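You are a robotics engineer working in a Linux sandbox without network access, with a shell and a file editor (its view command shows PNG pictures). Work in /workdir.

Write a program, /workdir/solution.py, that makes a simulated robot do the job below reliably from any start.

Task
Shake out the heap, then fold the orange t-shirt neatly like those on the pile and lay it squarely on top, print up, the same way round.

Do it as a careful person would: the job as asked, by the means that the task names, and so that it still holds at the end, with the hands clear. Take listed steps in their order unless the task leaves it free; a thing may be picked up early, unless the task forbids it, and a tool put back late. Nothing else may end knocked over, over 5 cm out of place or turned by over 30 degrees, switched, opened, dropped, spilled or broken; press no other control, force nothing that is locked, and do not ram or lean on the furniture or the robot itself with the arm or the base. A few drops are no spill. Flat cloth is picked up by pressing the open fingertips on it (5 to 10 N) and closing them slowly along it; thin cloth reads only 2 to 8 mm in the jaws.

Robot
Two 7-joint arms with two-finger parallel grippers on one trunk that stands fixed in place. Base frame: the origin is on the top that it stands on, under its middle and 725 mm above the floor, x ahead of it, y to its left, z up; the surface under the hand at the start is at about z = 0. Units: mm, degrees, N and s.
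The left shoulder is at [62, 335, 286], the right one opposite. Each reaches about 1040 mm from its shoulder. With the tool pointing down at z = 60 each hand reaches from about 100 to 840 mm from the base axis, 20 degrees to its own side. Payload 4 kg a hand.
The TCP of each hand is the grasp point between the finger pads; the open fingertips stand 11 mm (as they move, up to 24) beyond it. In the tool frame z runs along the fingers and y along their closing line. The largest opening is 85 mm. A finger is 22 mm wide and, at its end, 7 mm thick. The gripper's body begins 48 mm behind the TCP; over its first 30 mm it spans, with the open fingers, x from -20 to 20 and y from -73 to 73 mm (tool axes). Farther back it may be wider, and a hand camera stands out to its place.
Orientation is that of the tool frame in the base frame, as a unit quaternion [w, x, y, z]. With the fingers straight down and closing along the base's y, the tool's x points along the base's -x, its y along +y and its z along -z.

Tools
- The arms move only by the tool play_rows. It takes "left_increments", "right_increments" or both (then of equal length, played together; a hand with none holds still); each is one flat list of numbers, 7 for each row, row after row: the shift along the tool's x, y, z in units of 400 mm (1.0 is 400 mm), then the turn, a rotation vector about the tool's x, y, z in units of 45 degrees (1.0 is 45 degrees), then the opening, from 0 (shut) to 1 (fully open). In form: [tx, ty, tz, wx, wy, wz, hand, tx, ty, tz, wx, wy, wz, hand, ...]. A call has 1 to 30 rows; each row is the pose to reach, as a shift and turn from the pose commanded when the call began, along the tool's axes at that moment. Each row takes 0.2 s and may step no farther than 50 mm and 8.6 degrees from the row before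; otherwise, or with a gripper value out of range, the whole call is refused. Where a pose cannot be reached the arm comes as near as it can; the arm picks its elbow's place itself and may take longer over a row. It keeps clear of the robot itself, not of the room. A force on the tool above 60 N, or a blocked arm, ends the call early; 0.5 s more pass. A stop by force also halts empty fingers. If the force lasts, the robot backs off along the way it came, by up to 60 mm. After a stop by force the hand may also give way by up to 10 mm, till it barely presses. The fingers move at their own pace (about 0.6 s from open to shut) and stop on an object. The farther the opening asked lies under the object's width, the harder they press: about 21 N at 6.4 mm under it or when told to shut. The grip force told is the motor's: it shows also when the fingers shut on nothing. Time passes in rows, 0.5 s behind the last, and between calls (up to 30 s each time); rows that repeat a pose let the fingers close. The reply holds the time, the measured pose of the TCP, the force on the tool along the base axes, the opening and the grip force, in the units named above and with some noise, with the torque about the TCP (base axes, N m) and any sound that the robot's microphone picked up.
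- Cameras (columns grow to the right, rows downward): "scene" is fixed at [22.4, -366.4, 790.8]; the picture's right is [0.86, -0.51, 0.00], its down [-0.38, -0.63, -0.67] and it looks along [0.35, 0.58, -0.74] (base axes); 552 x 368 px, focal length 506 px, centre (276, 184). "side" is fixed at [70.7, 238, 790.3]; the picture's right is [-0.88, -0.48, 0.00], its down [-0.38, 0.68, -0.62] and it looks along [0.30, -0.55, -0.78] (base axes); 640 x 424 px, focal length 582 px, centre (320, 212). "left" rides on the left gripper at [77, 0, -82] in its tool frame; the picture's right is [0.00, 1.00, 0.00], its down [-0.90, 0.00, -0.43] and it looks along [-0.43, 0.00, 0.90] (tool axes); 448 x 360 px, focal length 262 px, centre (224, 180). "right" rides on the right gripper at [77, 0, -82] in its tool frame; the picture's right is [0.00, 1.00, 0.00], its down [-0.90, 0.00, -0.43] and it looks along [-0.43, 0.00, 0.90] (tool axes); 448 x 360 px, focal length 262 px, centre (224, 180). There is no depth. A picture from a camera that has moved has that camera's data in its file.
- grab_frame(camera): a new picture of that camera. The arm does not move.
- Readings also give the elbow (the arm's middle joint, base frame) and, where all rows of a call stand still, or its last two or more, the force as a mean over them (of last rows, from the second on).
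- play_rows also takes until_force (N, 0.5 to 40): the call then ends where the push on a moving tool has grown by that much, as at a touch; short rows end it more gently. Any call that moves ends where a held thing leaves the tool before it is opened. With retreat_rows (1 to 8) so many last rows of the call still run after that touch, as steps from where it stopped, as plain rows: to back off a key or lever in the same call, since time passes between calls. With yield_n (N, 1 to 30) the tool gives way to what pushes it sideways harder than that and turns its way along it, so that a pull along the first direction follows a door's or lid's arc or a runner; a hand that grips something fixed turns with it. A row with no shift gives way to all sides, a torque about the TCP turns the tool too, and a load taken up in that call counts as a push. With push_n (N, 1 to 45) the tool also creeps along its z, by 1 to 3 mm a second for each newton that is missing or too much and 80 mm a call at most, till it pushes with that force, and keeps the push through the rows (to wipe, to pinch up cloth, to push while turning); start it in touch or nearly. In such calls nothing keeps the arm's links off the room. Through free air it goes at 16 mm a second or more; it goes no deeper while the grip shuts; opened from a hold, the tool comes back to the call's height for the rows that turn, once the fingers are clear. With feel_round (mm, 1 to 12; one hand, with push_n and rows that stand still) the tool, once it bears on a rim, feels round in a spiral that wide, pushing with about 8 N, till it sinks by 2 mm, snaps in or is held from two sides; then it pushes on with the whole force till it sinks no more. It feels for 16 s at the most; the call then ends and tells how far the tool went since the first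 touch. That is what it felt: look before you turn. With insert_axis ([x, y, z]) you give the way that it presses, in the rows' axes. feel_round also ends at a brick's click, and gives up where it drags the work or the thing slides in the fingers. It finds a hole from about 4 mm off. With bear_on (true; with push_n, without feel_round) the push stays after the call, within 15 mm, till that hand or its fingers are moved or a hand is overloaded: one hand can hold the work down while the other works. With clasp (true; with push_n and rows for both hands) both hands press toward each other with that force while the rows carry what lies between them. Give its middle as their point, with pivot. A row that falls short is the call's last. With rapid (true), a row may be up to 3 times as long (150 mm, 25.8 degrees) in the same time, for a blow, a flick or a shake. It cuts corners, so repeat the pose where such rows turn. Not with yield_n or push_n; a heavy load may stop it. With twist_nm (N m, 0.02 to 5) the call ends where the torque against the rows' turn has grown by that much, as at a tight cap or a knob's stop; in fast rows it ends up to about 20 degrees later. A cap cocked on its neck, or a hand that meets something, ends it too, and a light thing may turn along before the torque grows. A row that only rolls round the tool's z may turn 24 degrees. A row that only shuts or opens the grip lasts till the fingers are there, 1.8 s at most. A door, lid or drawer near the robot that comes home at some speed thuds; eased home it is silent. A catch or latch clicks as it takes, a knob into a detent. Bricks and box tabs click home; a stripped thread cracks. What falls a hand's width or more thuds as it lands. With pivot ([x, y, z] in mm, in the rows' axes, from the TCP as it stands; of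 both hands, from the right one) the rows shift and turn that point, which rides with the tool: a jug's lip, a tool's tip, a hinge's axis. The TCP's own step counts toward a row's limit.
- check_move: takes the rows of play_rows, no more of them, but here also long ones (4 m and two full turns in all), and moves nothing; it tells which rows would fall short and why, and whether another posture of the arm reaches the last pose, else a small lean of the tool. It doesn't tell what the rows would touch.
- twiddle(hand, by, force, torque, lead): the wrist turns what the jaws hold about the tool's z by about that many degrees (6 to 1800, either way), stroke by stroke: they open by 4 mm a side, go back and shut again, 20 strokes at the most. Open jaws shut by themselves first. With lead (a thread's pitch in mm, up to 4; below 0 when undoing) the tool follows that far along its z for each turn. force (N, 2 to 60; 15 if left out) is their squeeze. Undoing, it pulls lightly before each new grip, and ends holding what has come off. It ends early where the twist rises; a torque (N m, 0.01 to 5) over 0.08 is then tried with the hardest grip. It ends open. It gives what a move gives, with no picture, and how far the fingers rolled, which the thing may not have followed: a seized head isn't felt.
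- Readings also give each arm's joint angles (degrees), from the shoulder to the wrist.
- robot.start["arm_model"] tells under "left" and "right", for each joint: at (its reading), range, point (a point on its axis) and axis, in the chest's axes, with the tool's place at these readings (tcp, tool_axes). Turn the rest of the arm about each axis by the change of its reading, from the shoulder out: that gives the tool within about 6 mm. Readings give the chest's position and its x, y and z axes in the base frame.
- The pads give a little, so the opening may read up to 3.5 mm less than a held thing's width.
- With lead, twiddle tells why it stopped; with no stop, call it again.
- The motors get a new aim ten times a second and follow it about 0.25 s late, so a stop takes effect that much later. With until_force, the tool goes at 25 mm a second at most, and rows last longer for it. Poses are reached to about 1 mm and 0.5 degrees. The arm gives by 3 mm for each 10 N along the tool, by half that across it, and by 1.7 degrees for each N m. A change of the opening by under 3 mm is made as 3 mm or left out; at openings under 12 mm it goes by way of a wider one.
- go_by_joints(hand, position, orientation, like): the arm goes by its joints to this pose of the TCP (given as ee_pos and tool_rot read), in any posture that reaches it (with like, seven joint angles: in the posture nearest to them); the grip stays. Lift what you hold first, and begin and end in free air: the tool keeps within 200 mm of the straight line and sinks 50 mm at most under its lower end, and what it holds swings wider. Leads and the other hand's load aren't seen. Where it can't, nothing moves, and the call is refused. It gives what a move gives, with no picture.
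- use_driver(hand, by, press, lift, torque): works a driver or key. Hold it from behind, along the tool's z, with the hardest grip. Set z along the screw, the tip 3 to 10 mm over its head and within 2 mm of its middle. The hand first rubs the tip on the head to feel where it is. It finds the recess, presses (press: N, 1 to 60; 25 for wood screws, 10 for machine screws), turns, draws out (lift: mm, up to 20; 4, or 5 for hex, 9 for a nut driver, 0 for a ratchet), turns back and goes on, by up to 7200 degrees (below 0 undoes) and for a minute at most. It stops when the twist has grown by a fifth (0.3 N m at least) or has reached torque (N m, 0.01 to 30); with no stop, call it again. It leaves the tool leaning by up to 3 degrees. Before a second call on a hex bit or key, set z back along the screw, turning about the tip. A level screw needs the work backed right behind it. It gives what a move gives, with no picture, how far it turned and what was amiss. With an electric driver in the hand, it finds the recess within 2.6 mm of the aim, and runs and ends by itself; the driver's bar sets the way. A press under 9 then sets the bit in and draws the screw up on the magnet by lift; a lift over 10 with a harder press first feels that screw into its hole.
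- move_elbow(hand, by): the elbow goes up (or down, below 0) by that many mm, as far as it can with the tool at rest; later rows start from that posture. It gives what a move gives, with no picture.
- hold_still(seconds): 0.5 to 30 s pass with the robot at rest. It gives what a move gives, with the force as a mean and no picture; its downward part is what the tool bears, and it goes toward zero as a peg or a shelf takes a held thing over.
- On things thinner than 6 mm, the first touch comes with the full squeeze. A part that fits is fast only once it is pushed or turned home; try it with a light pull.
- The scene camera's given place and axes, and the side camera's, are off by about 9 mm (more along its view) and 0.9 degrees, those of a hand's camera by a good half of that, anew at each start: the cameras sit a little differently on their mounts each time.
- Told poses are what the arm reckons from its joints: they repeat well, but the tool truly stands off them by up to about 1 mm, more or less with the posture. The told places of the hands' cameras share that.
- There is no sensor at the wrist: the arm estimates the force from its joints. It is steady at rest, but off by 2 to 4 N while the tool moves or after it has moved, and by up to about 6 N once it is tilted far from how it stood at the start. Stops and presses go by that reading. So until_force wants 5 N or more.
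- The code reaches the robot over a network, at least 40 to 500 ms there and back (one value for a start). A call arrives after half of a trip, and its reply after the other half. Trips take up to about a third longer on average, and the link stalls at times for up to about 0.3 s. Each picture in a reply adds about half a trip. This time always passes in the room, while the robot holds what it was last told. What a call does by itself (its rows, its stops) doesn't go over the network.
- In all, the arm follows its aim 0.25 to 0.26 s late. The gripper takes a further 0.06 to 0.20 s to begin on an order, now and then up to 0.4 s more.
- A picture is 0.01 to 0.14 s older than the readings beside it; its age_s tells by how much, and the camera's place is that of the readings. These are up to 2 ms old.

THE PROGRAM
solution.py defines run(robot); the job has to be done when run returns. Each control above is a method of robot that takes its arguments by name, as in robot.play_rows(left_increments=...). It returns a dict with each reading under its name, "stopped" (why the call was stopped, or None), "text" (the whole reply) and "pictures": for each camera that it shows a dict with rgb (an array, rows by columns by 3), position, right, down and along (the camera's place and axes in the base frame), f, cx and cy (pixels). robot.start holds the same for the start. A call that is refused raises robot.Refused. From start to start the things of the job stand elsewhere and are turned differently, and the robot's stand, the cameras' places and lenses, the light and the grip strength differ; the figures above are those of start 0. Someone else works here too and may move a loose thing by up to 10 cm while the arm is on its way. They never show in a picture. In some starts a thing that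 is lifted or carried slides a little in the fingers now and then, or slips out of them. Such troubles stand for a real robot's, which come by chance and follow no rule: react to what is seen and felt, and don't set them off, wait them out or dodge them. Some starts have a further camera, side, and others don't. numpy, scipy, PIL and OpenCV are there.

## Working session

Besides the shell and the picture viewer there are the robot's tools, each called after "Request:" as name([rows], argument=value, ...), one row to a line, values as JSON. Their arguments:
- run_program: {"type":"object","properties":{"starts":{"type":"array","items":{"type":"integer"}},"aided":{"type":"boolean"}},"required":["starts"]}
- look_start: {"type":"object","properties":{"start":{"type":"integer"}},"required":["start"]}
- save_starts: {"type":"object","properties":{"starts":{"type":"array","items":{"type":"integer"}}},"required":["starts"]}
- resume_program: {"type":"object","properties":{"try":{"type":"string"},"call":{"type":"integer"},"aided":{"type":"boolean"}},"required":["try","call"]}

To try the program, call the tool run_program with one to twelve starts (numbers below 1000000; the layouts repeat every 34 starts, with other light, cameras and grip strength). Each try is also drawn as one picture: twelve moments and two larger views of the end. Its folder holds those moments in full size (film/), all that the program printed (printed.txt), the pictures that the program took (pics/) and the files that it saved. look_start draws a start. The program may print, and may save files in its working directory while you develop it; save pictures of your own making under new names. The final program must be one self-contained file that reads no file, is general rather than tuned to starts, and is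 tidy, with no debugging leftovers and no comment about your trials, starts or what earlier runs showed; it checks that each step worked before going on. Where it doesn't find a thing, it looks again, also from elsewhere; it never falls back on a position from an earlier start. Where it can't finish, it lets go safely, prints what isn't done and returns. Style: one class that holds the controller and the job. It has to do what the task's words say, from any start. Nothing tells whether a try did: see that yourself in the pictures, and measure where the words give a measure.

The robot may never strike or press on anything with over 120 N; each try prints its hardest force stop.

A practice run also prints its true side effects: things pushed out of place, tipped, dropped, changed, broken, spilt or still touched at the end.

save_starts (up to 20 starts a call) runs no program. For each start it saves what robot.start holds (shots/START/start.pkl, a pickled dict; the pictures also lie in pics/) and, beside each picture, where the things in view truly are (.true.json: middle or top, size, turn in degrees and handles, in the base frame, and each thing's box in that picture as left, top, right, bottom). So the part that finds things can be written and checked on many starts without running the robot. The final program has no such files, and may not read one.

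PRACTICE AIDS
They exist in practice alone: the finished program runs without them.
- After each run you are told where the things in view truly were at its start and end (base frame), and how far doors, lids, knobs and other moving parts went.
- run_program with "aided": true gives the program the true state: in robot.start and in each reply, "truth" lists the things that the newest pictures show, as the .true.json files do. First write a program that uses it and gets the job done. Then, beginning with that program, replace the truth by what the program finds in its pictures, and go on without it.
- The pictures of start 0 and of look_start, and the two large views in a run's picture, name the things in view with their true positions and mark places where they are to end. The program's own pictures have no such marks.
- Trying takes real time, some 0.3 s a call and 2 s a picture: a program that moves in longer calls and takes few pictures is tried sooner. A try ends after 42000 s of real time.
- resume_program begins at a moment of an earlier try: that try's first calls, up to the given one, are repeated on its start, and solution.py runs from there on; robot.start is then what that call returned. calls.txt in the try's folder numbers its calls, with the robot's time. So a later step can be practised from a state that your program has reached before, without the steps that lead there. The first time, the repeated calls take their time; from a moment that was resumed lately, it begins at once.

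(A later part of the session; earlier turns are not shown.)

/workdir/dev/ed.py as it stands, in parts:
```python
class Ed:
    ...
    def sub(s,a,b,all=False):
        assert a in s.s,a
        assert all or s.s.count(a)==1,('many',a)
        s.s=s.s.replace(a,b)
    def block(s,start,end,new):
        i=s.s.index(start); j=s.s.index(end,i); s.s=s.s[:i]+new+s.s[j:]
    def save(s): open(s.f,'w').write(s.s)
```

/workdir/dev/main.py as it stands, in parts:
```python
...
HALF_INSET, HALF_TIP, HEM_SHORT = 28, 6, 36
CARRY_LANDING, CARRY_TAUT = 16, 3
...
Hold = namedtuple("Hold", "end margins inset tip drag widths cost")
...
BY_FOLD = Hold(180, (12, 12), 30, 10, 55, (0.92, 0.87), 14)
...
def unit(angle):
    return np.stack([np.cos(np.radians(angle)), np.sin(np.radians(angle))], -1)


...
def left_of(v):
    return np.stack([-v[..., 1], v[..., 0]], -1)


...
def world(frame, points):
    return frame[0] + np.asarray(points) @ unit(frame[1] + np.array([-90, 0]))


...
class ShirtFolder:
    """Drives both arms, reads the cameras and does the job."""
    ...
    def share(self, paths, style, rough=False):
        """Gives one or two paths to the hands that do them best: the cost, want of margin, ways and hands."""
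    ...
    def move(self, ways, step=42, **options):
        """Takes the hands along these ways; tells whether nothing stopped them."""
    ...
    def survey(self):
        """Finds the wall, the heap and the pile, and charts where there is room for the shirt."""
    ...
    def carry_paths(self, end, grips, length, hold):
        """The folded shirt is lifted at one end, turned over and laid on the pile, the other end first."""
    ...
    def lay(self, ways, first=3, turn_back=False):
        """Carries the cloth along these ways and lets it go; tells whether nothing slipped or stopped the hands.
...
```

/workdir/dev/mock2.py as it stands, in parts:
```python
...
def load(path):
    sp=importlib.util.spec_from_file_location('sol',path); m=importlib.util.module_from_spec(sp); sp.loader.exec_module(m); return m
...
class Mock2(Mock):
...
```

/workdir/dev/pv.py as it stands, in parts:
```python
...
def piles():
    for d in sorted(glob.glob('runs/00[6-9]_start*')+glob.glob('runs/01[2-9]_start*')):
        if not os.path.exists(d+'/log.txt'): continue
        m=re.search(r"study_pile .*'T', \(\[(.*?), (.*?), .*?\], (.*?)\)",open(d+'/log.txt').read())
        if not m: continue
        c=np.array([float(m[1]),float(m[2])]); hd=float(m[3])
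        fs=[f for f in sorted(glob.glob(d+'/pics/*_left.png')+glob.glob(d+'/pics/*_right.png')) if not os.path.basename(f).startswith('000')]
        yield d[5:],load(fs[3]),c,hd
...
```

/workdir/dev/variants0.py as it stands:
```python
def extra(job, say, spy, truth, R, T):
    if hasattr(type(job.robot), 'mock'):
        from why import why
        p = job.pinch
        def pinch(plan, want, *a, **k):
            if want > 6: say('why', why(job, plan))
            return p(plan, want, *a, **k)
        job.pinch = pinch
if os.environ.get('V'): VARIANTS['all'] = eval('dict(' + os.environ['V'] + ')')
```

View /tmp/a.jpg

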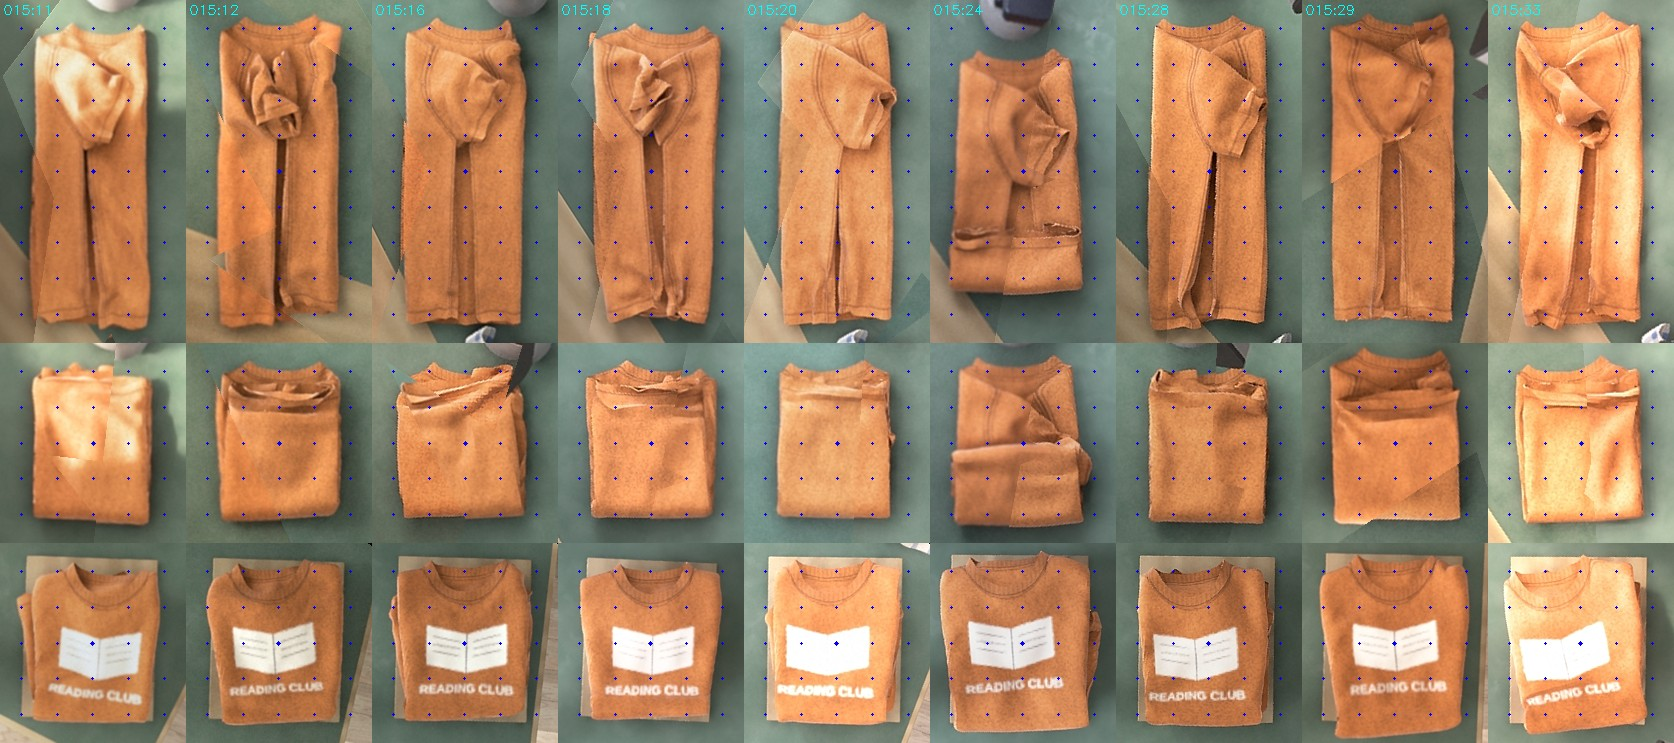

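View /tmp/b.jpg

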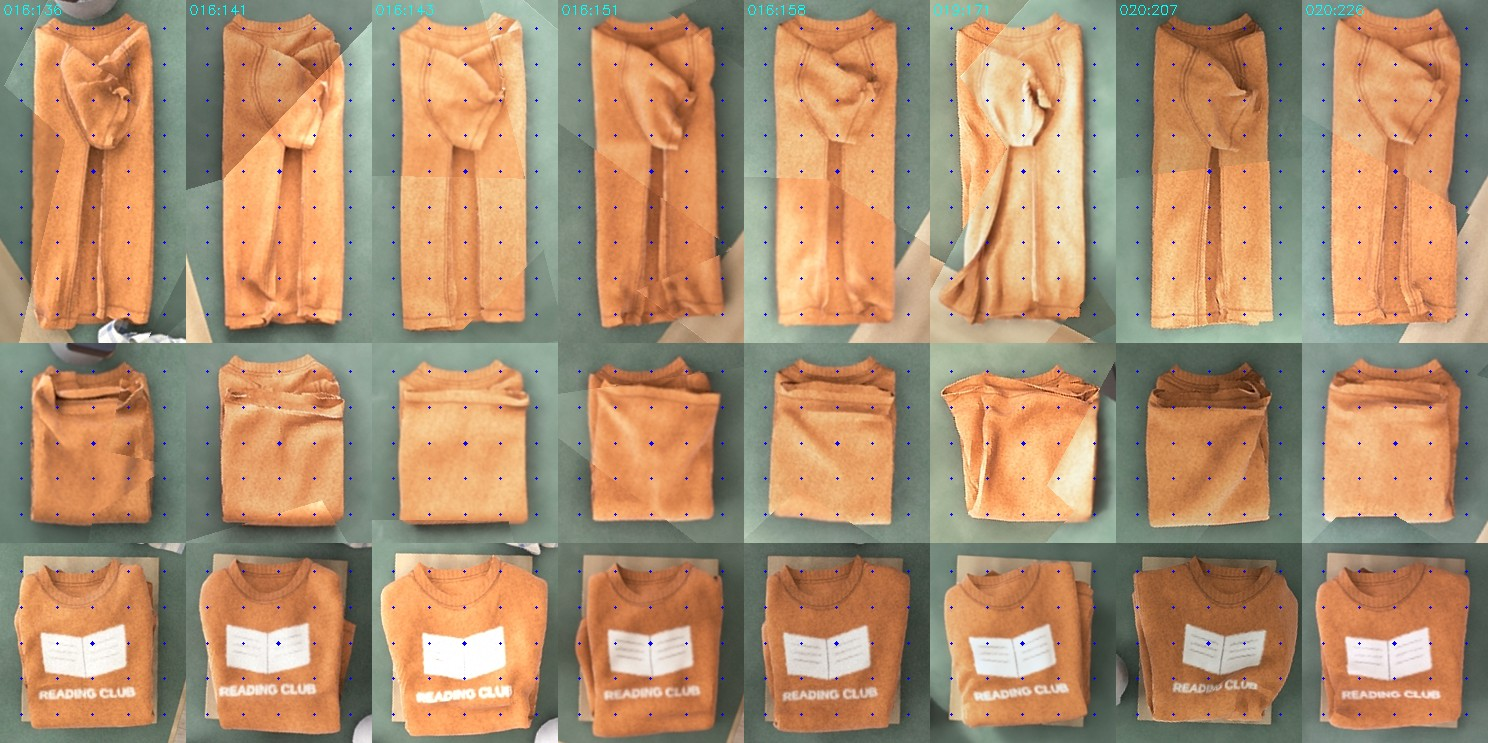

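```bash
cd /workdir; grep -c . runs/019_start*/log.txt | tr '\n' ' '; for s in 170 172 181 182 185 195 202; do grep -h "plan_carry\|pinch" runs/019_start$s/log.txt | tail -2 | cut -c14-220; done; RES=1.25 N=7 python3 dev/ends.py /tmp/a.jpg 019 172 181 182 185 195 202 020:208 020:213 020:214 020:215 020:218 020:223 020:235 020:221
```

```text
runs/019_start170/log.txt:71 runs/019_start171/log.txt:73 runs/019_start172/log.txt:87 runs/019_start173/log.txt:72 runs/019_start174/log.txt:11 runs/019_start176/log.txt:71 runs/019_start181/log.txt:110 runs/019_start182/log.txt:81 runs/019_start183/log.txt:87 runs/019_start185/log.txt:79 runs/019_start195/log.txt:69 runs/019_start202/log.txt:10 plan_carry (3, [(0, (12, 12), 2), (0, (12, 12), 0), (0, (12, 12), 0), (0, (12, 12), 3)], 'size', [191, 229])
pinch (True, 'want', 3, [(4.8, 31), (4.5, 29)], {'l': ([274, -232], 'l-8p4', 26), 'r': ([406, -155], 'l-10p13', 25)}, 98)
plan_carry (0, [(0, (12, 12), 0), (0, (12, 12), 2), (0, (12, 12), 0), (0, (12, 12), 0)], 'size', [194, 226])
pinch (True, 'want', 0, [(4.4, 28), (4.1, 30)], {'l': ([280, -195], 'l-10p1', 25), 'r': ([419, -128], 'l-10p8', 24)}, 123)
pinch (True, 'want', 0, [(2.2, 26), (4.8, 28)], {'l': ([439, 150], 'l-3p0', 22), 'r': ([159, 148], 'l-0p0', 20)}, 119)
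pinch (True, 'want', 9, [(2.2, 27), (3.3, 26)], {'r': ([199, 319], 'l-1p3', 21), 'l': ([12, 120], 'l-2p8', 4)}, 132)
plan_carry (0, [(0, (12, 12), 0), (0, (12, 12), 0), (0, (12, 12), 0), (0, (12, 12), 0)], 'size', [182, 227])
pinch (True, 'want', 0, [(7.3, 31), (2.4, 29)], {'l': ([155, -119], 'l-10p5', 41), 'r': ([243, -234], 'l-10p30', 39)}, 110)
plan_carry (2, [(180, (12, 12), 0), (0, (12, 12), 3), (0, (12, 12), 1), (0, (12, 12), 2)], 'size', [187, 221])
pinch (True, 'want', 2, [(3.6, 28), (4.8, 31)], {'l': ([195, -216], 'l-9p25', 39), 'r': ([312, -304], 'l-10p7', 24)}, 104)
plan_carry (10, [(0, (12, 12), 0), (0, (12, 12), 0), (0, (12, 12), 1), (0, (12, 12), 7)], 'size', [187, 226])
pinch (True, 'want', 7, [(3.9, 33), (6.8, 28)], {'l': ([139, -242], 'l-8p21', 27), 'r': ([285, -261], 'l-10p30', 28)}, 97)
```

View /tmp/a.jpg

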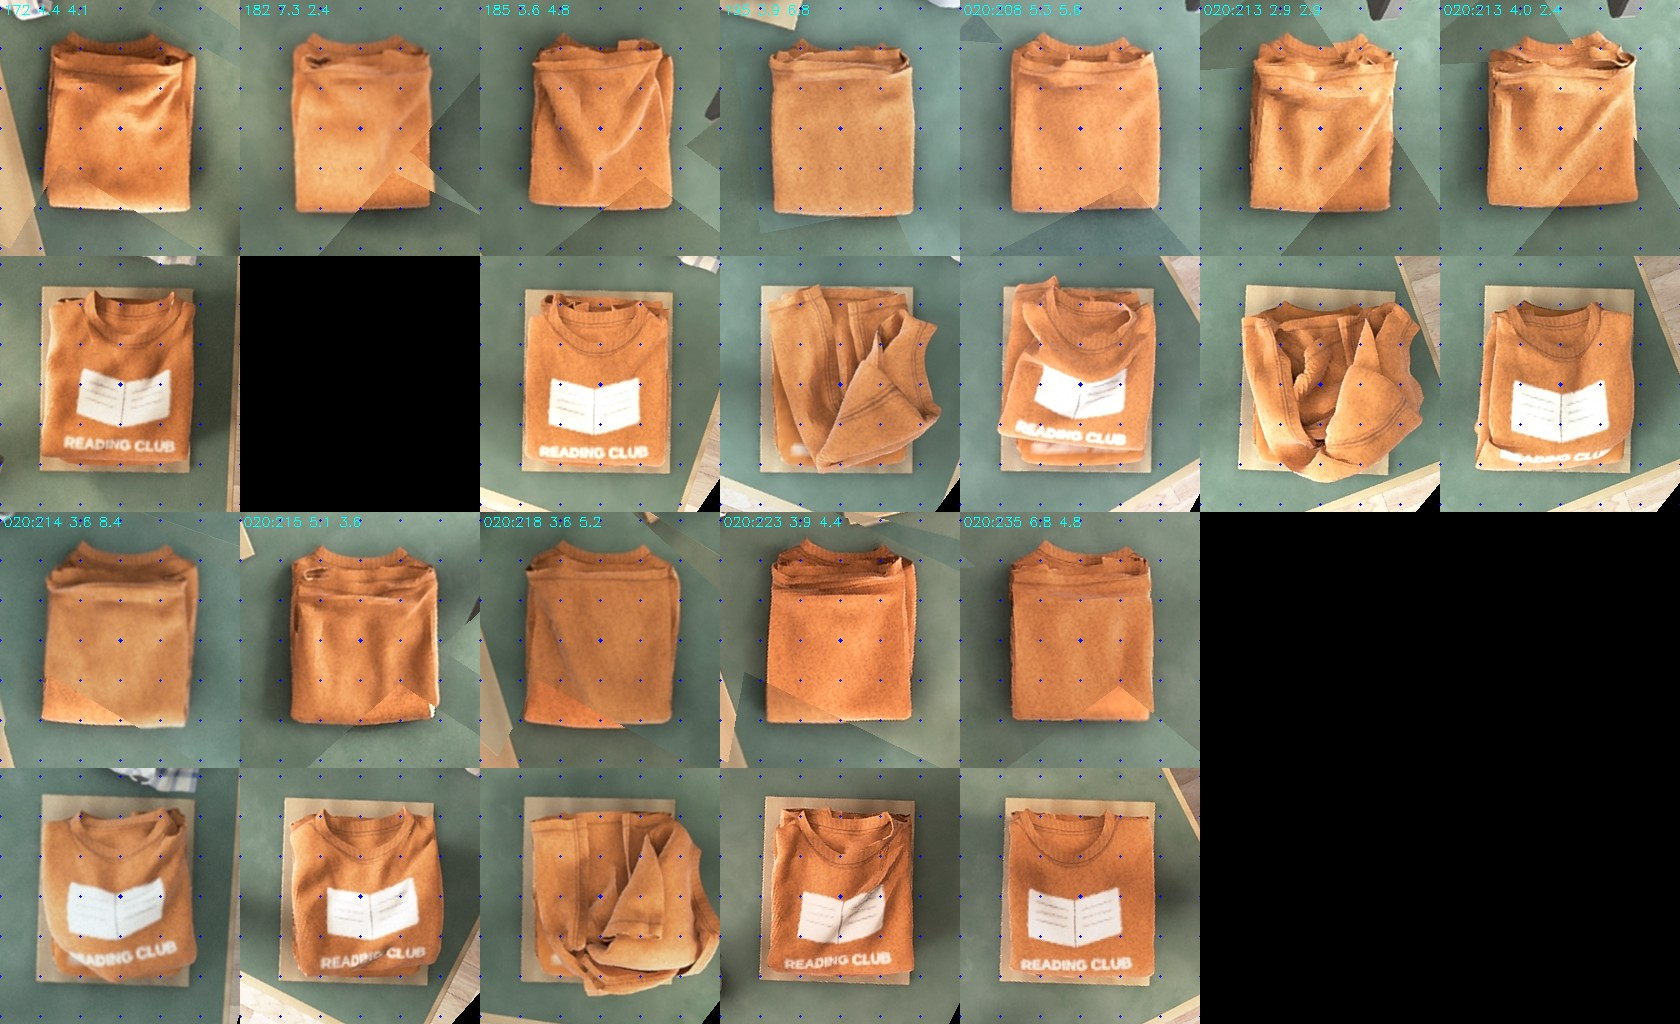

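```bash
cd /workdir; python3 dev/tilts.py 019:171 020:207 020:226 015:24 2>&1 | tail -12; sed -n 1,60p dev/main_012.py | grep -n "=" | tail -12; grep -n "def " dev/main_012.py | tail -22; cat dev/allmock.sh; nproc; python3 -c "import numba" ; which gcc cc g++ clang tcc
```

```text
019:171 n42 t10.6 w[8.8, 8.0] span154 turn23 l:(l6 p-3 y-19)(l-1 p-21 y-19)(l-2 p-35 y-17)(l47 p-23 y-11) r:(l9 p-8 y-0)(l16 p-7 y-1)(l27 p-6 y-2)(l-24 p-1 y-2)
020:207 n47 t10.9 w[6.6, 6.6] span142 turn-91 l:(l15 p-22 y25)(l28 p35 y9)(l87 p64 y-17)(l48 p38 y-1) r:(l3 p4 y2)(l-44 p19 y-9)(l-76 p25 y-20)(l-41 p10 y-9)
020:226 n40 t9.3 w[5.9, 7.2] span150 turn-65 l:(l5 p-1 y2)(l-10 p-18 y-2)(l-17 p-31 y-4)(l45 p-27 y8) r:(l6 p-12 y2)(l-5 p-5 y0)(l-8 p1 y-0)(l-40 p-2 y-2)
015:24 n40 t10.0 w[4.3, 7.6] span157 turn61 l:(l7 p-9 y-1)(l5 p-15 y0)(l8 p-20 y1)(l33 p-1 y1) r:(l9 p-6 y-2)(l14 p-3 y-1)(l24 p-0 y-0)(l-25 p1 y1)
32:UNSEEN, OTHER, MAT, WOOD, CLOTH = range(5)
33:CELL = 2.5
34:GRID = np.stack(np.meshgrid(np.arange(-350, 950, CELL), np.arange(-950, 650, CELL), indexing="ij"), -1)
37:PATTERN = np.array([(0, 0), (0.85, 0), (0.85, 1.12), (1.0, 1.12), (1.08, 1.3), (0.95, 1.62), (0.3, 1.88), (0, 1.88)])
41:FOLDING = np.array([(0, 1, 0.5, 0), (-25, 25, 0, 0.15), (-35, 35, 0, 0.06), (-3, 2, 0, 0.5), (-50, 50, 0, 0.02),
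43:HANGING = np.array([(0, 1, 0.5, 0), (-25, 25, 0, 0.15), (-35, 35, 0, 0.06), (-3, 2, 0, 0.5), (-60, 60, 0, 0.03),
45:CARRYING = np.array([(0, 1, 0.5, 0), (-20, 20, 0, 0.15), (-30, 30, 0, 0.1), (-3, 2, 0, 0.5), (-80, 80, 0, 0.015),
48:CUFF_INSET, CUFF_SPAN = 24, 420
49:HEM_DRAG, HEM_DROP, HEM_SHAKE, DIP, TOP_DOWN = 70, 0, False, 230, False
50:INSET, SLEEVE_INSET, FOLD_LIFT, OVERSHOOT, EDGE_TIP, PRESS = 28, 28, 0.7, 8, 3, 7
51:HALF_INSET, HALF_TIP, HALF_SKEW = 32, 9, 0
52:CARRY_INSET, CARRY_TIP, CARRY_SKEW, CARRY_DRAG, CARRY_LANDING = 38, 17, 0, 12, 20
827:        def crowding(centres, heading):
832:        def frame_at(centre, heading):
835:        def attempt(centre, heading):
868:    def edge_is_there(self, hand, edge, inward, slack):
875:    def pinch(self, plan, want, edges, slide=True, check=True, slack=28):
894:    def let_go(self, hands):
902:    def lay(self, ways, step=34):
913:    def shake(self, heading):
920:    def shake_out(self, place, attempt):
932:        def costs(frame):
952:    def relay(self, hem, half, place, attempt):
958:        def costs(stop):
975:    def spread(self):
991:    def overhang(self, line, bands):
1001:    def turn_over(self, moves, tip, landing, attempt, skews=(0, 0)):
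1010:    def fold_side(self, line, bands):
1021:    def fold_up(self, frame):
1033:    def stack(self, frame):
1051:    def inspect(self):
1058:    def work(self):
1069:    def run(self):
1079:def run(robot):
#!/bin/bash
# runs the mock on the given layouts (default all), two at a time
mkdir -p /tmp/m; L=${@:-$(seq 0 33)}
echo $L | tr ' ' '\n' | OMP_NUM_THREADS=1 OPENBLAS_NUM_THREADS=1 xargs -P2 -I{} sh -c 'python3 /workdir/dev/mock2.py {} > /tmp/m/{}.log 2>&1'
for s in $L; do echo -n "$s: "; grep -E "choose_place|pinch|why|Not done|Error|route|False, " /tmp/m/$s.log | sed -E "s/^\[[^]]*\] //; s/pinch \(True, 'want', ([0-9]+).*/w\1/; s/choose_place \((.*), 'n', .*/(\1)/; s/'//g; s/, /,/g; s/route \((.*)\)/R\1/" | tr '\n' ' '; tail -1 /tmp/m/$s.log | cut -c1-12; done
2Traceback (most recent call last):
  File "<string>", line 1, in <module>
    import numba
ModuleNotFoundError: No module named 'numba'
which: no gcc in (/usr/local/sbin:/usr/local/bin:/usr/sbin:/usr/bin:/sbin:/bin)
which: no cc in (/usr/local/sbin:/usr/local/bin:/usr/sbin:/usr/bin:/sbin:/bin)
which: no g++ in (/usr/local/sbin:/usr/local/bin:/usr/sbin:/usr/bin:/sbin:/bin)
which: no clang in (/usr/local/sbin:/usr/local/bin:/usr/sbin:/usr/bin:/sbin:/bin)
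which: no tcc in (/usr/local/sbin:/usr/local/bin:/usr/sbin:/usr/bin:/sbin:/bin)
```

```bash
cd /workdir; cat runs/020_start226/log.txt | cut -c1-170 | tail -42; ls -la runs/014_start*/ runs/010_start*/ runs/011_start*/ | grep -i "log\|calls.txt"; head -3 runs/014_start*/log.txt | cut -c1-200; tail -3 runs/014_start*/log.txt | cut -c1-200;  tail -2 runs/011_start*/log.txt | cut -c1-200
```

```text
[2837 210.2] swing ('right', True, 1)
[2971 215.9] deepen 
[3127 221.4] nip_deeper (['left'], True, [2.0, 2.0])
[3127 221.4] pinch (True, 'want', 0, [(2.0, 27), (2.0, 28)], {'l': ([609, 74], 'l-0p35', 32), 'r': ([514, -231], 'l-3p4', 31)}, 61)
[3306 227.3] route (['r', 'l', 'l'], 16)
[3316 230.8] swing ('right', True, 2)
[3337 239.8] swing ('left', True, 1)
[3343 241.1] see_shirt #24 c68 area 116 print False 
[3343 241.1] fold_side True
[3363 249.0] swing ('left', True, 0)
[3367 250.7] swing ('right', True, 2)
[3495 256.0] pinch (True, 'want', 4, [(2.9, 26), (1.6, 28)], {'l': ([324, 247], 'l-3p1', 30), 'r': ([85, 10], 'l-1p35', 30)}, 74)
[3986 266.9] swing ('left', True, 2)
[3991 268.3] swing ('right', True, 15)
[3994 268.3] see_shirt #28 c79 area 78 print False 
[3994 268.3] fold_side True
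[3994 268.3] align [[[483, 185], 240.6], 444]
[3996 268.3] route (['r', 'l', 'r'], 17)
[4040 282.4] play ['right hand out of reach, approached as far as the arm can: row 6 (row 6: the arm would meet the other arm; short by 17.0 mm and 2.0 degrees)']
[4046 284.1] swing ('left', True, 0)
[4059 287.8] swing ('right', True, 1)
[4064 288.8] edge_is_there left NO
[4072 291.2] pinch (False, 'want', 0, None, {'l': ([550, 144], 'l-6p14', 4), 'r': ([419, 225], 'l-5p20', 5)}, 86)
[4098 299.1] swing ('left', True, 1)
[4102 300.5] swing ('right', True, 0)
[4105 300.5] see_shirt #31 c90 area 77 print False 
[4111 300.5] route (['l', 'r', 'l'], 18)
[4166 316.7] swing ('right', True, 0)
[4475 323.0] pinch (True, 'want', 11, [(2.9, 28), (2.9, 28)], {'l': ([544, 145], 'l-6p13', 3), 'r': ([415, 225], 'l-6p14', 2)}, 97)
[4874 337.7] swing ('left', True, 7)
[4877 338.9] swing ('right', True, 2)
[4879 338.9] see_shirt #35 c103 area 40 print False 
[4911 350.5] swing ('right', True, 3)
[4912 350.5] study_pile ([[165, -570], 360], [190, 233], 46, 'T', False)
[4914 350.5] plan_carry (1, 180, (12, 12), 'size', [196, 232])
[4940 359.9] swing ('left', True, 0)
[4946 362.1] swing ('right', True, 1)
[5193 367.7] pinch (True, 'want', 1, [(5.9, 30), (7.2, 29)], {'r': ([442, -32], 'l-10p12', 40), 'l': ([307, 35], 'l-8p1', 51)}, 112)
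[5805 390.4] swing ('left', True, 0)
[5807 391.4] swing ('right', True, 5)
[5808 391.4] lies_neatly True
[5808 391.4] end  None
-rw-r--r--   1 agent agent    285 Jan  1  1970 calls.txt
-rw-r--r--   1 agent agent     265 Jan  1  1970 calls.txt
-rw-r--r--   1 agent agent    3185 Jan  1  1970 calls.txt
-rw-r--r--   1 agent agent     475 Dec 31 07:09 log.txt
[   0 275.9] 31 None
[   0 275.9] corners [[-79, -6], [85, 6]]
[  46 284.3] swing ('left', True, 1)
[ 240 290.1] pinch (True, 'want', 0, [(4.0, 32), (6.8, 32)], {'r': ([287, -135], 'l-10p6', 25), 'l': ([321, 26], 'l-10p1', 27)}, 6)
[1412 316.3] swing ('right', True, 1)
[1415 316.3] end T own[[377, -330], [541, -402], [444, -375], [466, -390]] neck[485, -338, 34] open0.31 top83.0 [[298.0, -476.0, 63.0], [460.0, -565.0, 67.0], [569.0, -397.0, 34.0], [373.0, -313.0, 16tail: cannot open 'runs/011_start*/log.txt' for reading: No such file or directory
```

```bash
cd /workdir; cat dev/mock2.py; cat dev/why.py; cat dev/hold.py; cat dev/ed.py; python3 -c "
import json
P=json.load(open('dev/piles.json'))
print(str(P)[:1500])"
```

```text
# kinematic mock with drawn pictures and a toy shirt
import sys,os,pickle,json,glob,importlib.util; sys.path.insert(0,'/workdir/dev')
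from mock import *
from main import GRID,CELL,world,local,PATTERN,unit as U,bearing,norm
def load(path):
    sp=importlib.util.spec_from_file_location('sol',path); m=importlib.util.module_from_spec(sp); sp.loader.exec_module(m); return m
PILES={21:((-20,-600),0),23:((-60,-500),0)}
if os.path.exists('/workdir/dev/piles.json'): PILES.update({int(k):v for k,v in json.load(open('/workdir/dev/piles.json')).items()})
def DUSTER(s):
    d=[x for x in s.start['truth'] if 'duster' in x['name']]
    if not d: return None
    c=np.array(d[0]['corners'])[:,:2]; r=np.array([[542.6,-365.8],[619.2,-267.1],[512.1,-119.],[449.1,-143.2]])
    F=lambda q:(q.mean(0),bearing(np.linalg.svd(q-q.mean(0))[2][0]*np.sign(np.linalg.svd(q-q.mean(0))[2][0][1])))
    return world(F(c),local(F(r),np.array([(560,-340),(622,-290),(627,-252),(572,-175),(517,-135),(485,-137),(487,-260),(537,-340)],float)))
class Mock2(Mock):
    mock=0
    def __init__(s,st):
        super().__init__(st); s.a,s.n,s.tt,s.wd,s.re=table(st); T=s.start['truth']
        p=[x for x in T if x['name'].startswith('folded') and x['centre'][2]>28]
        s.pile=(np.array(p[0]['centre'][:2]),p[0]['yaw']+90) if p else (np.array(PILES[st%34][0],float),PILES[st%34][1])
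        h=[x for x in T if x['name'].startswith('orange')][0]; c=np.array(h['centre'][:2]); ax=bearing(np.array(h['own_corners'][2][:2])-c)
        s.shirt=[world((c,ax),[(0,132),(30,110),(85,30),(80,-50),(25,-95),(5,-120),(-20,-90),(-85,-40),(-80,40),(-25,105)])]; s.duster=DUSTER(s); s.book=None; s.stage=0; s.held={}; s.z=8
    def tips(s): 
        out={}
        for h in HANDS: p,R,_,_=s.arm[h].fk(s.q[h]); out[h]=p+24*R[:,2]
        return out
    def play_rows(s,**k):
        if k.get('until_force')==6:
            n=[a for a in k if "increments" in a][0]; k[n]=k[n][:7*18]; r=super().play_rows(**k); r['stopped']='touch'; return r
        before=s.tips(); w0=dict(s.w); r=super().play_rows(**k); now=s.tips()
        if len(s.held)==2 and now['left'][2]>300: s.high=(now['left']+now['right'])[:2]/2
        for h in HANDS:
            if w0[h]>1 and s.w[h]<1: s.held[h]=now[h][:2]
        if s.held and all(s.w[h]>1 for h in s.held):
            rel={h:before[h][:2] for h in s.held}; s.stage+=1; box=lambda x0,x1,y0,y1:[(x0,y0),(x1,y0),(x1,y1),(x0,y1)]
            if s.stage<=2:
                hd=bearing(rel['left']-rel['right'])+90; mid=(rel['left']+rel['right'])/2
                if (U(hd)@(s.high-mid)>0)!=(s.stage==2): hd+=180
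                if s.stage==1: s.f=(mid-U(hd)*345,hd); s.shirt=[world(s.f,box(-160,160,80,350)),world(s.f,[(-230,345),(230,345),(160,290),(-160,290)])]; s.book=world(s.f,box(-55,55,300,345))
                else: s.f=(mid-U(hd)*26,hd); H=np.r_[PATTERN[:-1]*[189,229],[(30,420),(0,418)]]; s.shirt=[world(s.f,np.r_[H,H[::-1]*[-1,1]])]; s.book=None
            elif s.stage<=4:
                P=local(s.f,s.shirt[0]); side=np.sign(local(s.f,next(iter(s.held.values())))[0]); P[:,0]=side*np.minimum(side*P[:,0],95); s.shirt=[world(s.f,P)]
            elif s.stage==5: P=local(s.f,s.shirt[0]); P[:,1]=np.maximum(P[:,1],200) if local(s.f,next(iter(s.held.values())))[1]<200 else np.minimum(P[:,1],200); s.shirt=[world(s.f,P)]; s.z=18
            else: s.shirt=[]
            s.held={}
        return r
    def grab_frame(s,camera):
        p,R,_,_=s.arm[camera].fk(s.q[camera]); pic=dict(position=p+R@[77,0,-82],right=R@[0,1,0],down=R@[-.903,0,-.43],along=R@[-.43,0,.903],f=262,cx=224,cy=180)
        im=np.full((360,448,3),(215,212,210),np.uint8)
        u,v=np.meshgrid((np.arange(448)-223.5)/262,(np.arange(360)-179.5)/262); ray=pic['along']+u[...,None]*pic['right']+v[...,None]*pic['down']; ok=ray[...,2]<-.02; ray=ray[...,:2]/np.minimum(ray[...,2:],-.02); XY={}
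        def poly(P,z,col):
            if z not in XY: XY[z]=(pic['position'][:2]+ray*(z-pic['position'][2])).astype('f4')
            o=P.min(0)-4; m=np.zeros(((P.max(0)-o+4)/2).astype(int)[::-1],'u1'); cv2.fillPoly(m,[np.round((P-o)*4).astype(np.int32)],1,shift=3)
            im[(cv2.remap(m,((XY[z]-o)/2).astype('f4'),None,cv2.INTER_NEAREST)>0)&ok]=col
        TB=lambda d0,d1,v0,v1:np.array([s.n*(s.wd-d)+s.tt*(s.re+v) for d,v in ((d0,v0),(d0,v1),(d1,v1),(d1,v0))]); box=lambda x0,x1,y0,y1:[(x0,y0),(x1,y0),(x1,y1),(x0,y1)]
        poly(TB(0,800,0,1600),0,(190,155,105)); poly(TB(200,790,10,1590),0,(95,125,100)); s.duster is None or poly(s.duster,10,(190,190,200))
        for c,r in (((60,330),55),((60,-330),55),((-15,0),60)): poly(np.array(c)+r*U(np.arange(0,360,30)),0,(220,220,220))
        poly(world(s.pile,box(-110,110,-130,140)),6,(190,155,105))
        for P in s.shirt: poly(P,s.z,(215,120,55))
        if s.book is not None: poly(s.book,s.z,(240,240,240))
        poly(world(s.pile,box(-89,89,-108,108)),48,(215,120,55)); poly(world(s.pile,box(-55,55,-58,8)),48,(240,240,240))
        F=np.array([(0,300),(85,240),(105,215),(135,215),(135,270),(90,330),(90,360),(0,360)]); cv2.fillPoly(im,[F],(50,50,50)); cv2.fillPoly(im,[F*[-1,1]+[448,0]],(50,50,50))
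        pic['rgb']=im; pic['cx']+=(4 if camera=='left' else -2); pic['cy']+=(-3 if camera=='left' else 5); r=s.reply(); r['pictures']={camera:pic}; return r
if __name__=='__main__':
    os.makedirs('/tmp/m',exist_ok=True); os.chdir('/tmp/m')
    for st in map(int,sys.argv[1:]): load('/workdir/solution.py').run(Mock2(st))
import sys; sys.path.insert(0,'/workdir/dev')
from main import *
import main, mock2
def parts(job,hand,q):
    balls=job.balls(hand,q); x,y,z=np.moveaxis(balls,-1,0); along,wall=np.moveaxis(-local(job.wall,balls[...,:2]),-1,0)
    P={'wall':wall-RADII-(2*np.abs(q[...,2:3])+3*over(35-np.abs(q[...,5:6])))*ELBOW_SHARE,'sill':np.sqrt(over(wall-62)**2+over(np.abs(z-185)-20)**2+over(job.sill-along)**2)-RADII,
       'foot':np.sqrt(over(np.abs(x+25)-65)**2+y**2+over(z-100)**2)-32-RADII,'mast':np.hypot(np.hypot(x+.3*over(z-110),y),over(z-900))-22-RADII}
    for side,s in job.shoulder.items():
        g=np.minimum(np.hypot(norm(balls[...,:2]-s[:2]),over(z-s[2]))-55,norm(balls-s)-78)-RADII
        if side==hand: g[...,11:]=999
        P['base'+side[0]]=g
    P['table']=z+15-RADII; P['things']=np.hypot(lookup(job.things,balls[...,:2]),over(z-45))+15-RADII; P['table'][...,0]=P['things'][...,0]=999
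    low,high=job.arm[hand]['range'].T; P['joint']=np.minimum(q-low,high-q)*[3,3,3,7,3,4,3]; P['stretch']=2*(q[...,3:4]-12); P['wrist']=14+np.abs(q[...,5:6])
    return P
def why(job,plan):
    out=[]; B={}
    for h,w in plan.items():
        poses=between(w,120,30); q=job.track(h,job.solve(h,w[0]),poses); B[h]=job.balls(h,q)
        for k,v in parts(job,h,q).items():
            if v.min()<21:
                i,j=np.unravel_index(v.argmin(),v.shape); out.append(f'{h[0]}:{k}{j}@{norm(w[:,:3]-poses[i,:3]).argmin()}/{len(w)}={v.min():.0f}')
        m=norm(job.chain(h,q)[0]-poses[:,:3]).max(); jp=np.abs(np.diff(q,axis=0)).max(initial=0)
        if m>4: out.append(f'{h[0]}:miss{m:.0f}')
        if jp>57: out.append(f'{h[0]}:jump{jp:.0f}')
    a=job.apart(*[job.rate(h,w[None],np.zeros(1))[3][0] for h,w in plan.items()]); t=np.arange(len(a))/2
    if a.min()<21: out.append(f'apart@{t[a.argmin()]:.1f}={a.min():.0f}')
    return ' '.join(out)
# how feasible is each hold at the pile alone (packet at a handy place): hold.py layouts
import sys,os,time; sys.path.insert(0,'/workdir/dev')
from mock2 import *
import main as M
from why import why
for st in map(int,sys.argv[1:]):
    j=M.ShirtFolder(Mock2(st)); j.survey(); out=[]
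    for ang,mg in eval(os.environ.get('H','[(0,(12,12)),(0,(45,12)),(180,(12,12)),(180,(12,45))]')):
        end=(j.pile[0]+[250,300],j.pile[1]-ang); grips=np.array([(-87+mg[0],4),(87-mg[1],4)])
        paths=[p[-5:] for p in j.carry_paths(end,grips,218,34,ang)]
        for p in paths: p[0,6]=0
        c,w,plan,h=j.share(paths,M.CARRYING); out.append(f'{ang}{mg}={w:.0f}'+(' '+why(j,plan) if w>8 and os.environ.get('WHY') else ''))
    print(st,j.pile[0].round(),round(j.pile[1]),' | '.join(out),flush=True)
class Ed:
    def __init__(s,f='/workdir/dev/main.py'): s.f=f; s.s=open(f).read()
    def sub(s,a,b,all=False):
        assert a in s.s,a
        assert all or s.s.count(a)==1,('many',a)
        s.s=s.s.replace(a,b)
    def block(s,start,end,new):
        i=s.s.index(start); j=s.s.index(end,i); s.s=s.s[:i]+new+s.s[j:]
    def save(s): open(s.f,'w').write(s.s)
{'23': [[-75, -529], 1], '21': [[-87, -649], 16]}
```

```bash
cd /workdir; cp dev/variants0.py dev/variants.py; python3 - <<'E'
import sys; sys.path.insert(0,'dev')
from ed import Ed
e=Ed()
e.sub("(-70, 70, 10, 0.015), (-55, 55, 0, 0.05), (-45, 55, 40, 0.08)]).T","(-70, 70, 10, 0.015), (-55, 55, 0, 0.05), (-45, 55, 20, 0.06)]).T")
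e.sub("HALF_INSET, HALF_TIP, HEM_SHORT = 28, 6, 36","HALF_INSET, HALF_TIP, HEM_SHORT = 28, 6, 26")
e.block("BY_SHOULDERS = Hold(","\n\ndef unit",'''BY_FOLD = Hold(180, (12, 12), 20, 10, 55, (0.9, 0.85), 0)
BY_SHOULDERS = Hold(0, (12, 12), 32, 10, 25, (0.96, 0.96), 30)
HOLDS = [BY_FOLD, BY_FOLD._replace(margins=(12, 42), cost=8), BY_FOLD._replace(margins=(42, 12), cost=8), BY_SHOULDERS]
ONE_HANDED = BY_FOLD._replace(margins=None, widths=(1.0, 1.0), cost=110)
ATTEMPTS, HALT = 3, True
''')
e.sub('''        hang, top, level = length - grips[:, 1].mean() - hold.inset / 2, length + hold.drag, self.pile_height
''','''        top, level = length + hold.drag, self.pile_height
''')
e.sub("world(end, (0, 0.8 * hang))","world(end, (0, 0.75 * length))")
e.sub('''            x, last = grip[0] + np.sign(grip[0]) * CARRY_TAUT, grip[1] + hold.inset / 2
''','''            x, last = grip[0] + np.sign(grip[0]) * CARRY_TAUT, grip[1] + hold.inset / 2
            hang = length - last
''')
e.sub('''    def lay(self, ways, first=3, turn_back=False):
        """Carries the cloth along these ways and lets it go; tells whether nothing slipped or stopped the hands.

        After a slip they go on, unless they are to turn back; after any other stop they go back the way they came.
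        """
        done = self.move({hand: way[first:-2] for hand, way in ways.items()}, 34)
''','''    def lay(self, ways, legs=(3, -2), turn_back=False):
        """Carries the cloth along these ways and lets it go; tells whether nothing slipped or stopped the hands.

        They halt between the legs. After a slip they go on, unless they are to turn back; after any other stop
        they go back the way they came.
        """
        done = all(self.move({hand: way[first:last] for hand, way in ways.items()}, 34) for first, last in zip(legs, legs[1:]))
''')
e.sub("self.lay(plan, 6)","self.lay(plan, (6, -2))")
e.sub("self.lay({hand: plan[hand] for hand in edges}, turn_back=True)","self.lay({hand: plan[hand] for hand in edges}, (3, -6, -2) if HALT is True else HALT, True)")
e.sub("        for attempt in range(3):\n            frame, length = self.spread","        for attempt in range(ATTEMPTS):\n            frame, length = self.spread")
e.sub("if attempt < 2:\n                        self.take_back","if attempt < ATTEMPTS - 1:\n                        self.take_back")
e.save()
E
cat > dev/hold.py <<'E'
import sys,os,time; sys.path.insert(0,'/workdir/dev')
from mock2 import *
import main as M
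from why import why
for st in map(int,sys.argv[1:]):
    j=M.ShirtFolder(Mock2(st)); j.survey(); out=[]
    for hold in M.HOLDS:
        grips = np.array([(1, 0), (-1, 0)]) * (np.c_[list(hold.margins)] - hold.widths[1] * j.pile_size[0] / 2)
        paths = j.carry_paths((j.pile[0], j.pile[1] - hold.end), grips, j.pile_size[1], hold)
        c,w,plan,h=j.share([p[-5:] for p in paths],M.CARRYING); e=M.unit(j.pile[1]-hold.end)
        out.append(f'{w:.0f} '+','.join(f"{plan[x][-3,4:6]@e:.0f}/{abs(plan[x][-3,4:6]@M.left_of(e)):.0f}" for x in M.HANDS))
    print(st,j.pile[0].round(),round(j.pile[1]),' | '.join(out),flush=True)
E
export OMP_NUM_THREADS=1 OPENBLAS_NUM_THREADS=1; (timeout 500 python3 dev/hold.py $(seq 0 16) > /tmp/h1 2>&1 & timeout 500 python3 dev/hold.py $(seq 17 33) > /tmp/h2 2>&1; wait); cat /tmp/h1 /tmp/h2
```

```text
0 [ 352. -415.] 61 0 -32/2,21/2 | 0 -23/15,19/0 | 0 -23/10,19/6 | 0 21/3,21/7
1 [ 148. -541.] 356 11 -45/23,20/0 | 2 -45/30,20/0 | 11 -45/23,20/0 | 34 18/42,19/5
2 [ 346. -418.] 48 0 -23/9,20/0 | 0 -18/16,20/0 | 0 -18/11,20/7 | 0 18/0,20/10
3 [ 102. -513.] 358 9 -43/45,39/7 | 11 -43/44,31/2 | 9 -45/38,55/4 | 59 -45/43,36/17
4 [ 465. -537.] 15 0 12/31,19/2 | 0 14/35,19/2 | 0 14/30,22/6 | 0 16/49,17/2
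5 [ 227. -156.] 358 0 -9/1,-33/3 | 0 -7/0,-35/2 | 0 -31/0,18/1 | 2 20/10,21/1
6 [ 557. -546.] 45 0 -5/55,23/0 | 0 -16/55,20/0 | 0 -6/55,20/0 | 0 19/34,22/14
7 [ 224. -158.] 3 0 20/1,-33/1 | 0 -27/2,12/6 | 0 -32/0,13/1 | 4 24/14,-15/3
8 [ 381. -515.] 57 0 -30/26,21/1 | 0 -29/32,21/1 | 0 -31/26,21/1 | 0 31/25,20/0
9 [ 321. -572.] 24 0 -22/32,20/0 | 0 -21/36,20/0 | 0 -23/32,20/0 | 0 20/28,20/0
10 [ 403. -359.] 48 0 -7/11,20/0 | 0 -15/11,20/0 | 0 -7/11,20/0 | 0 20/0,19/7
11 [ 373. -451.] 72 0 -32/16,20/0 | 0 -32/18,20/0 | 0 -31/15,20/0 | 0 21/2,19/8
12 [ 454. -491.] 58 0 -30/27,22/0 | 0 -20/40,19/0 | 0 -30/27,19/0 | 0 18/12,19/2
13 [ 200. -624.] 358 0 -21/34,21/1 | 0 -23/43,21/1 | 0 -21/34,20/1 | 0 10/42,20/0
14 [ 319. -442.] 53 0 -34/3,21/1 | 0 -28/13,21/1 | 0 -38/8,21/1 | 0 20/0,21/9
15 [ 159. -635.] 19 6 -45/32,20/0 | 9 -45/39,20/0 | 6 -45/32,20/0 | 2 31/27,19/1
16 [ 390. -429.] 51 0 -19/15,19/1 | 0 -17/21,19/0 | 0 -19/15,19/0 | 0 19/1,20/8
17 [ 452. -531.] 68 0 -45/26,19/1 | 0 -45/34,19/0 | 0 -40/32,19/0 | 0 27/8,21/4
18 [ 379. -420.] 36 0 -16/13,20/0 | 0 -6/22,21/0 | 0 -14/13,20/0 | 0 20/13,20/0
19 [ 304. -421.] 40 0 -33/1,21/0 | 0 -31/4,21/0 | 0 -34/0,20/1 | 0 20/1,20/9
20 [ 418. -423.] 66 0 -20/22,19/1 | 0 -24/23,19/0 | 0 -19/22,19/0 | 0 21/0,19/1
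21 [ -94. -648.] 16 1 -34/41,-36/2 | 3 -35/47,19/0 | 3 -34/40,19/2 | 26 7/23,54/0
22 [ 156. -573.] 358 0 -45/30,19/2 | 0 -37/33,19/0 | 0 -45/30,20/0 | 23 30/55,20/4
23 [ -80. -524.] 2 27 -11/31,14/28 | 24 -16/38,13/41 | 28 -8/20,-6/28 | 17 -28/18,21/0
24 [ 316. -436.] 48 0 -29/5,17/1 | 0 -25/13,23/1 | 0 -31/6,28/2 | 0 20/2,20/7
25 [ 323. -459.] 67 0 -39/3,20/3 | 0 -32/15,20/1 | 0 -35/9,20/1 | 0 17/1,20/7
26 [ 367. -437.] 58 0 -34/6,19/1 | 0 -22/20,19/0 | 0 -23/14,22/2 | 0 19/3,22/6
27 [ 388. -440.] 69 0 -31/13,21/0 | 0 -36/13,21/0 | 0 -31/13,21/0 | 0 21/0,20/7
28 [ 350. -410.] 55 0 -21/9,20/2 | 0 -26/10,20/4 | 0 -19/10,20/8 | 0 18/1,20/12
29 [ 381. -419.] 47 0 -9/18,21/1 | 0 -17/20,21/1 | 0 -15/14,20/0 | 0 20/6,19/5
30 [ 434. -438.] 63 0 -21/24,19/1 | 0 -24/25,19/0 | 0 -21/24,19/0 | 0 19/1,18/8
31 [ 416. -448.] 17 0 7/17,20/9 | 0 8/21,20/12 | 0 8/21,20/12 | 0 20/28,20/0
32 [ 357. -380.] 49 0 -15/8,20/0 | 0 -13/15,20/4 | 0 -20/12,20/6 | 0 20/0,18/8
33 [ 396. -414.] 31 0 -7/16,22/0 | 0 -3/19,20/0 | 0 -7/16,20/0 | 0 19/13,20/0
```

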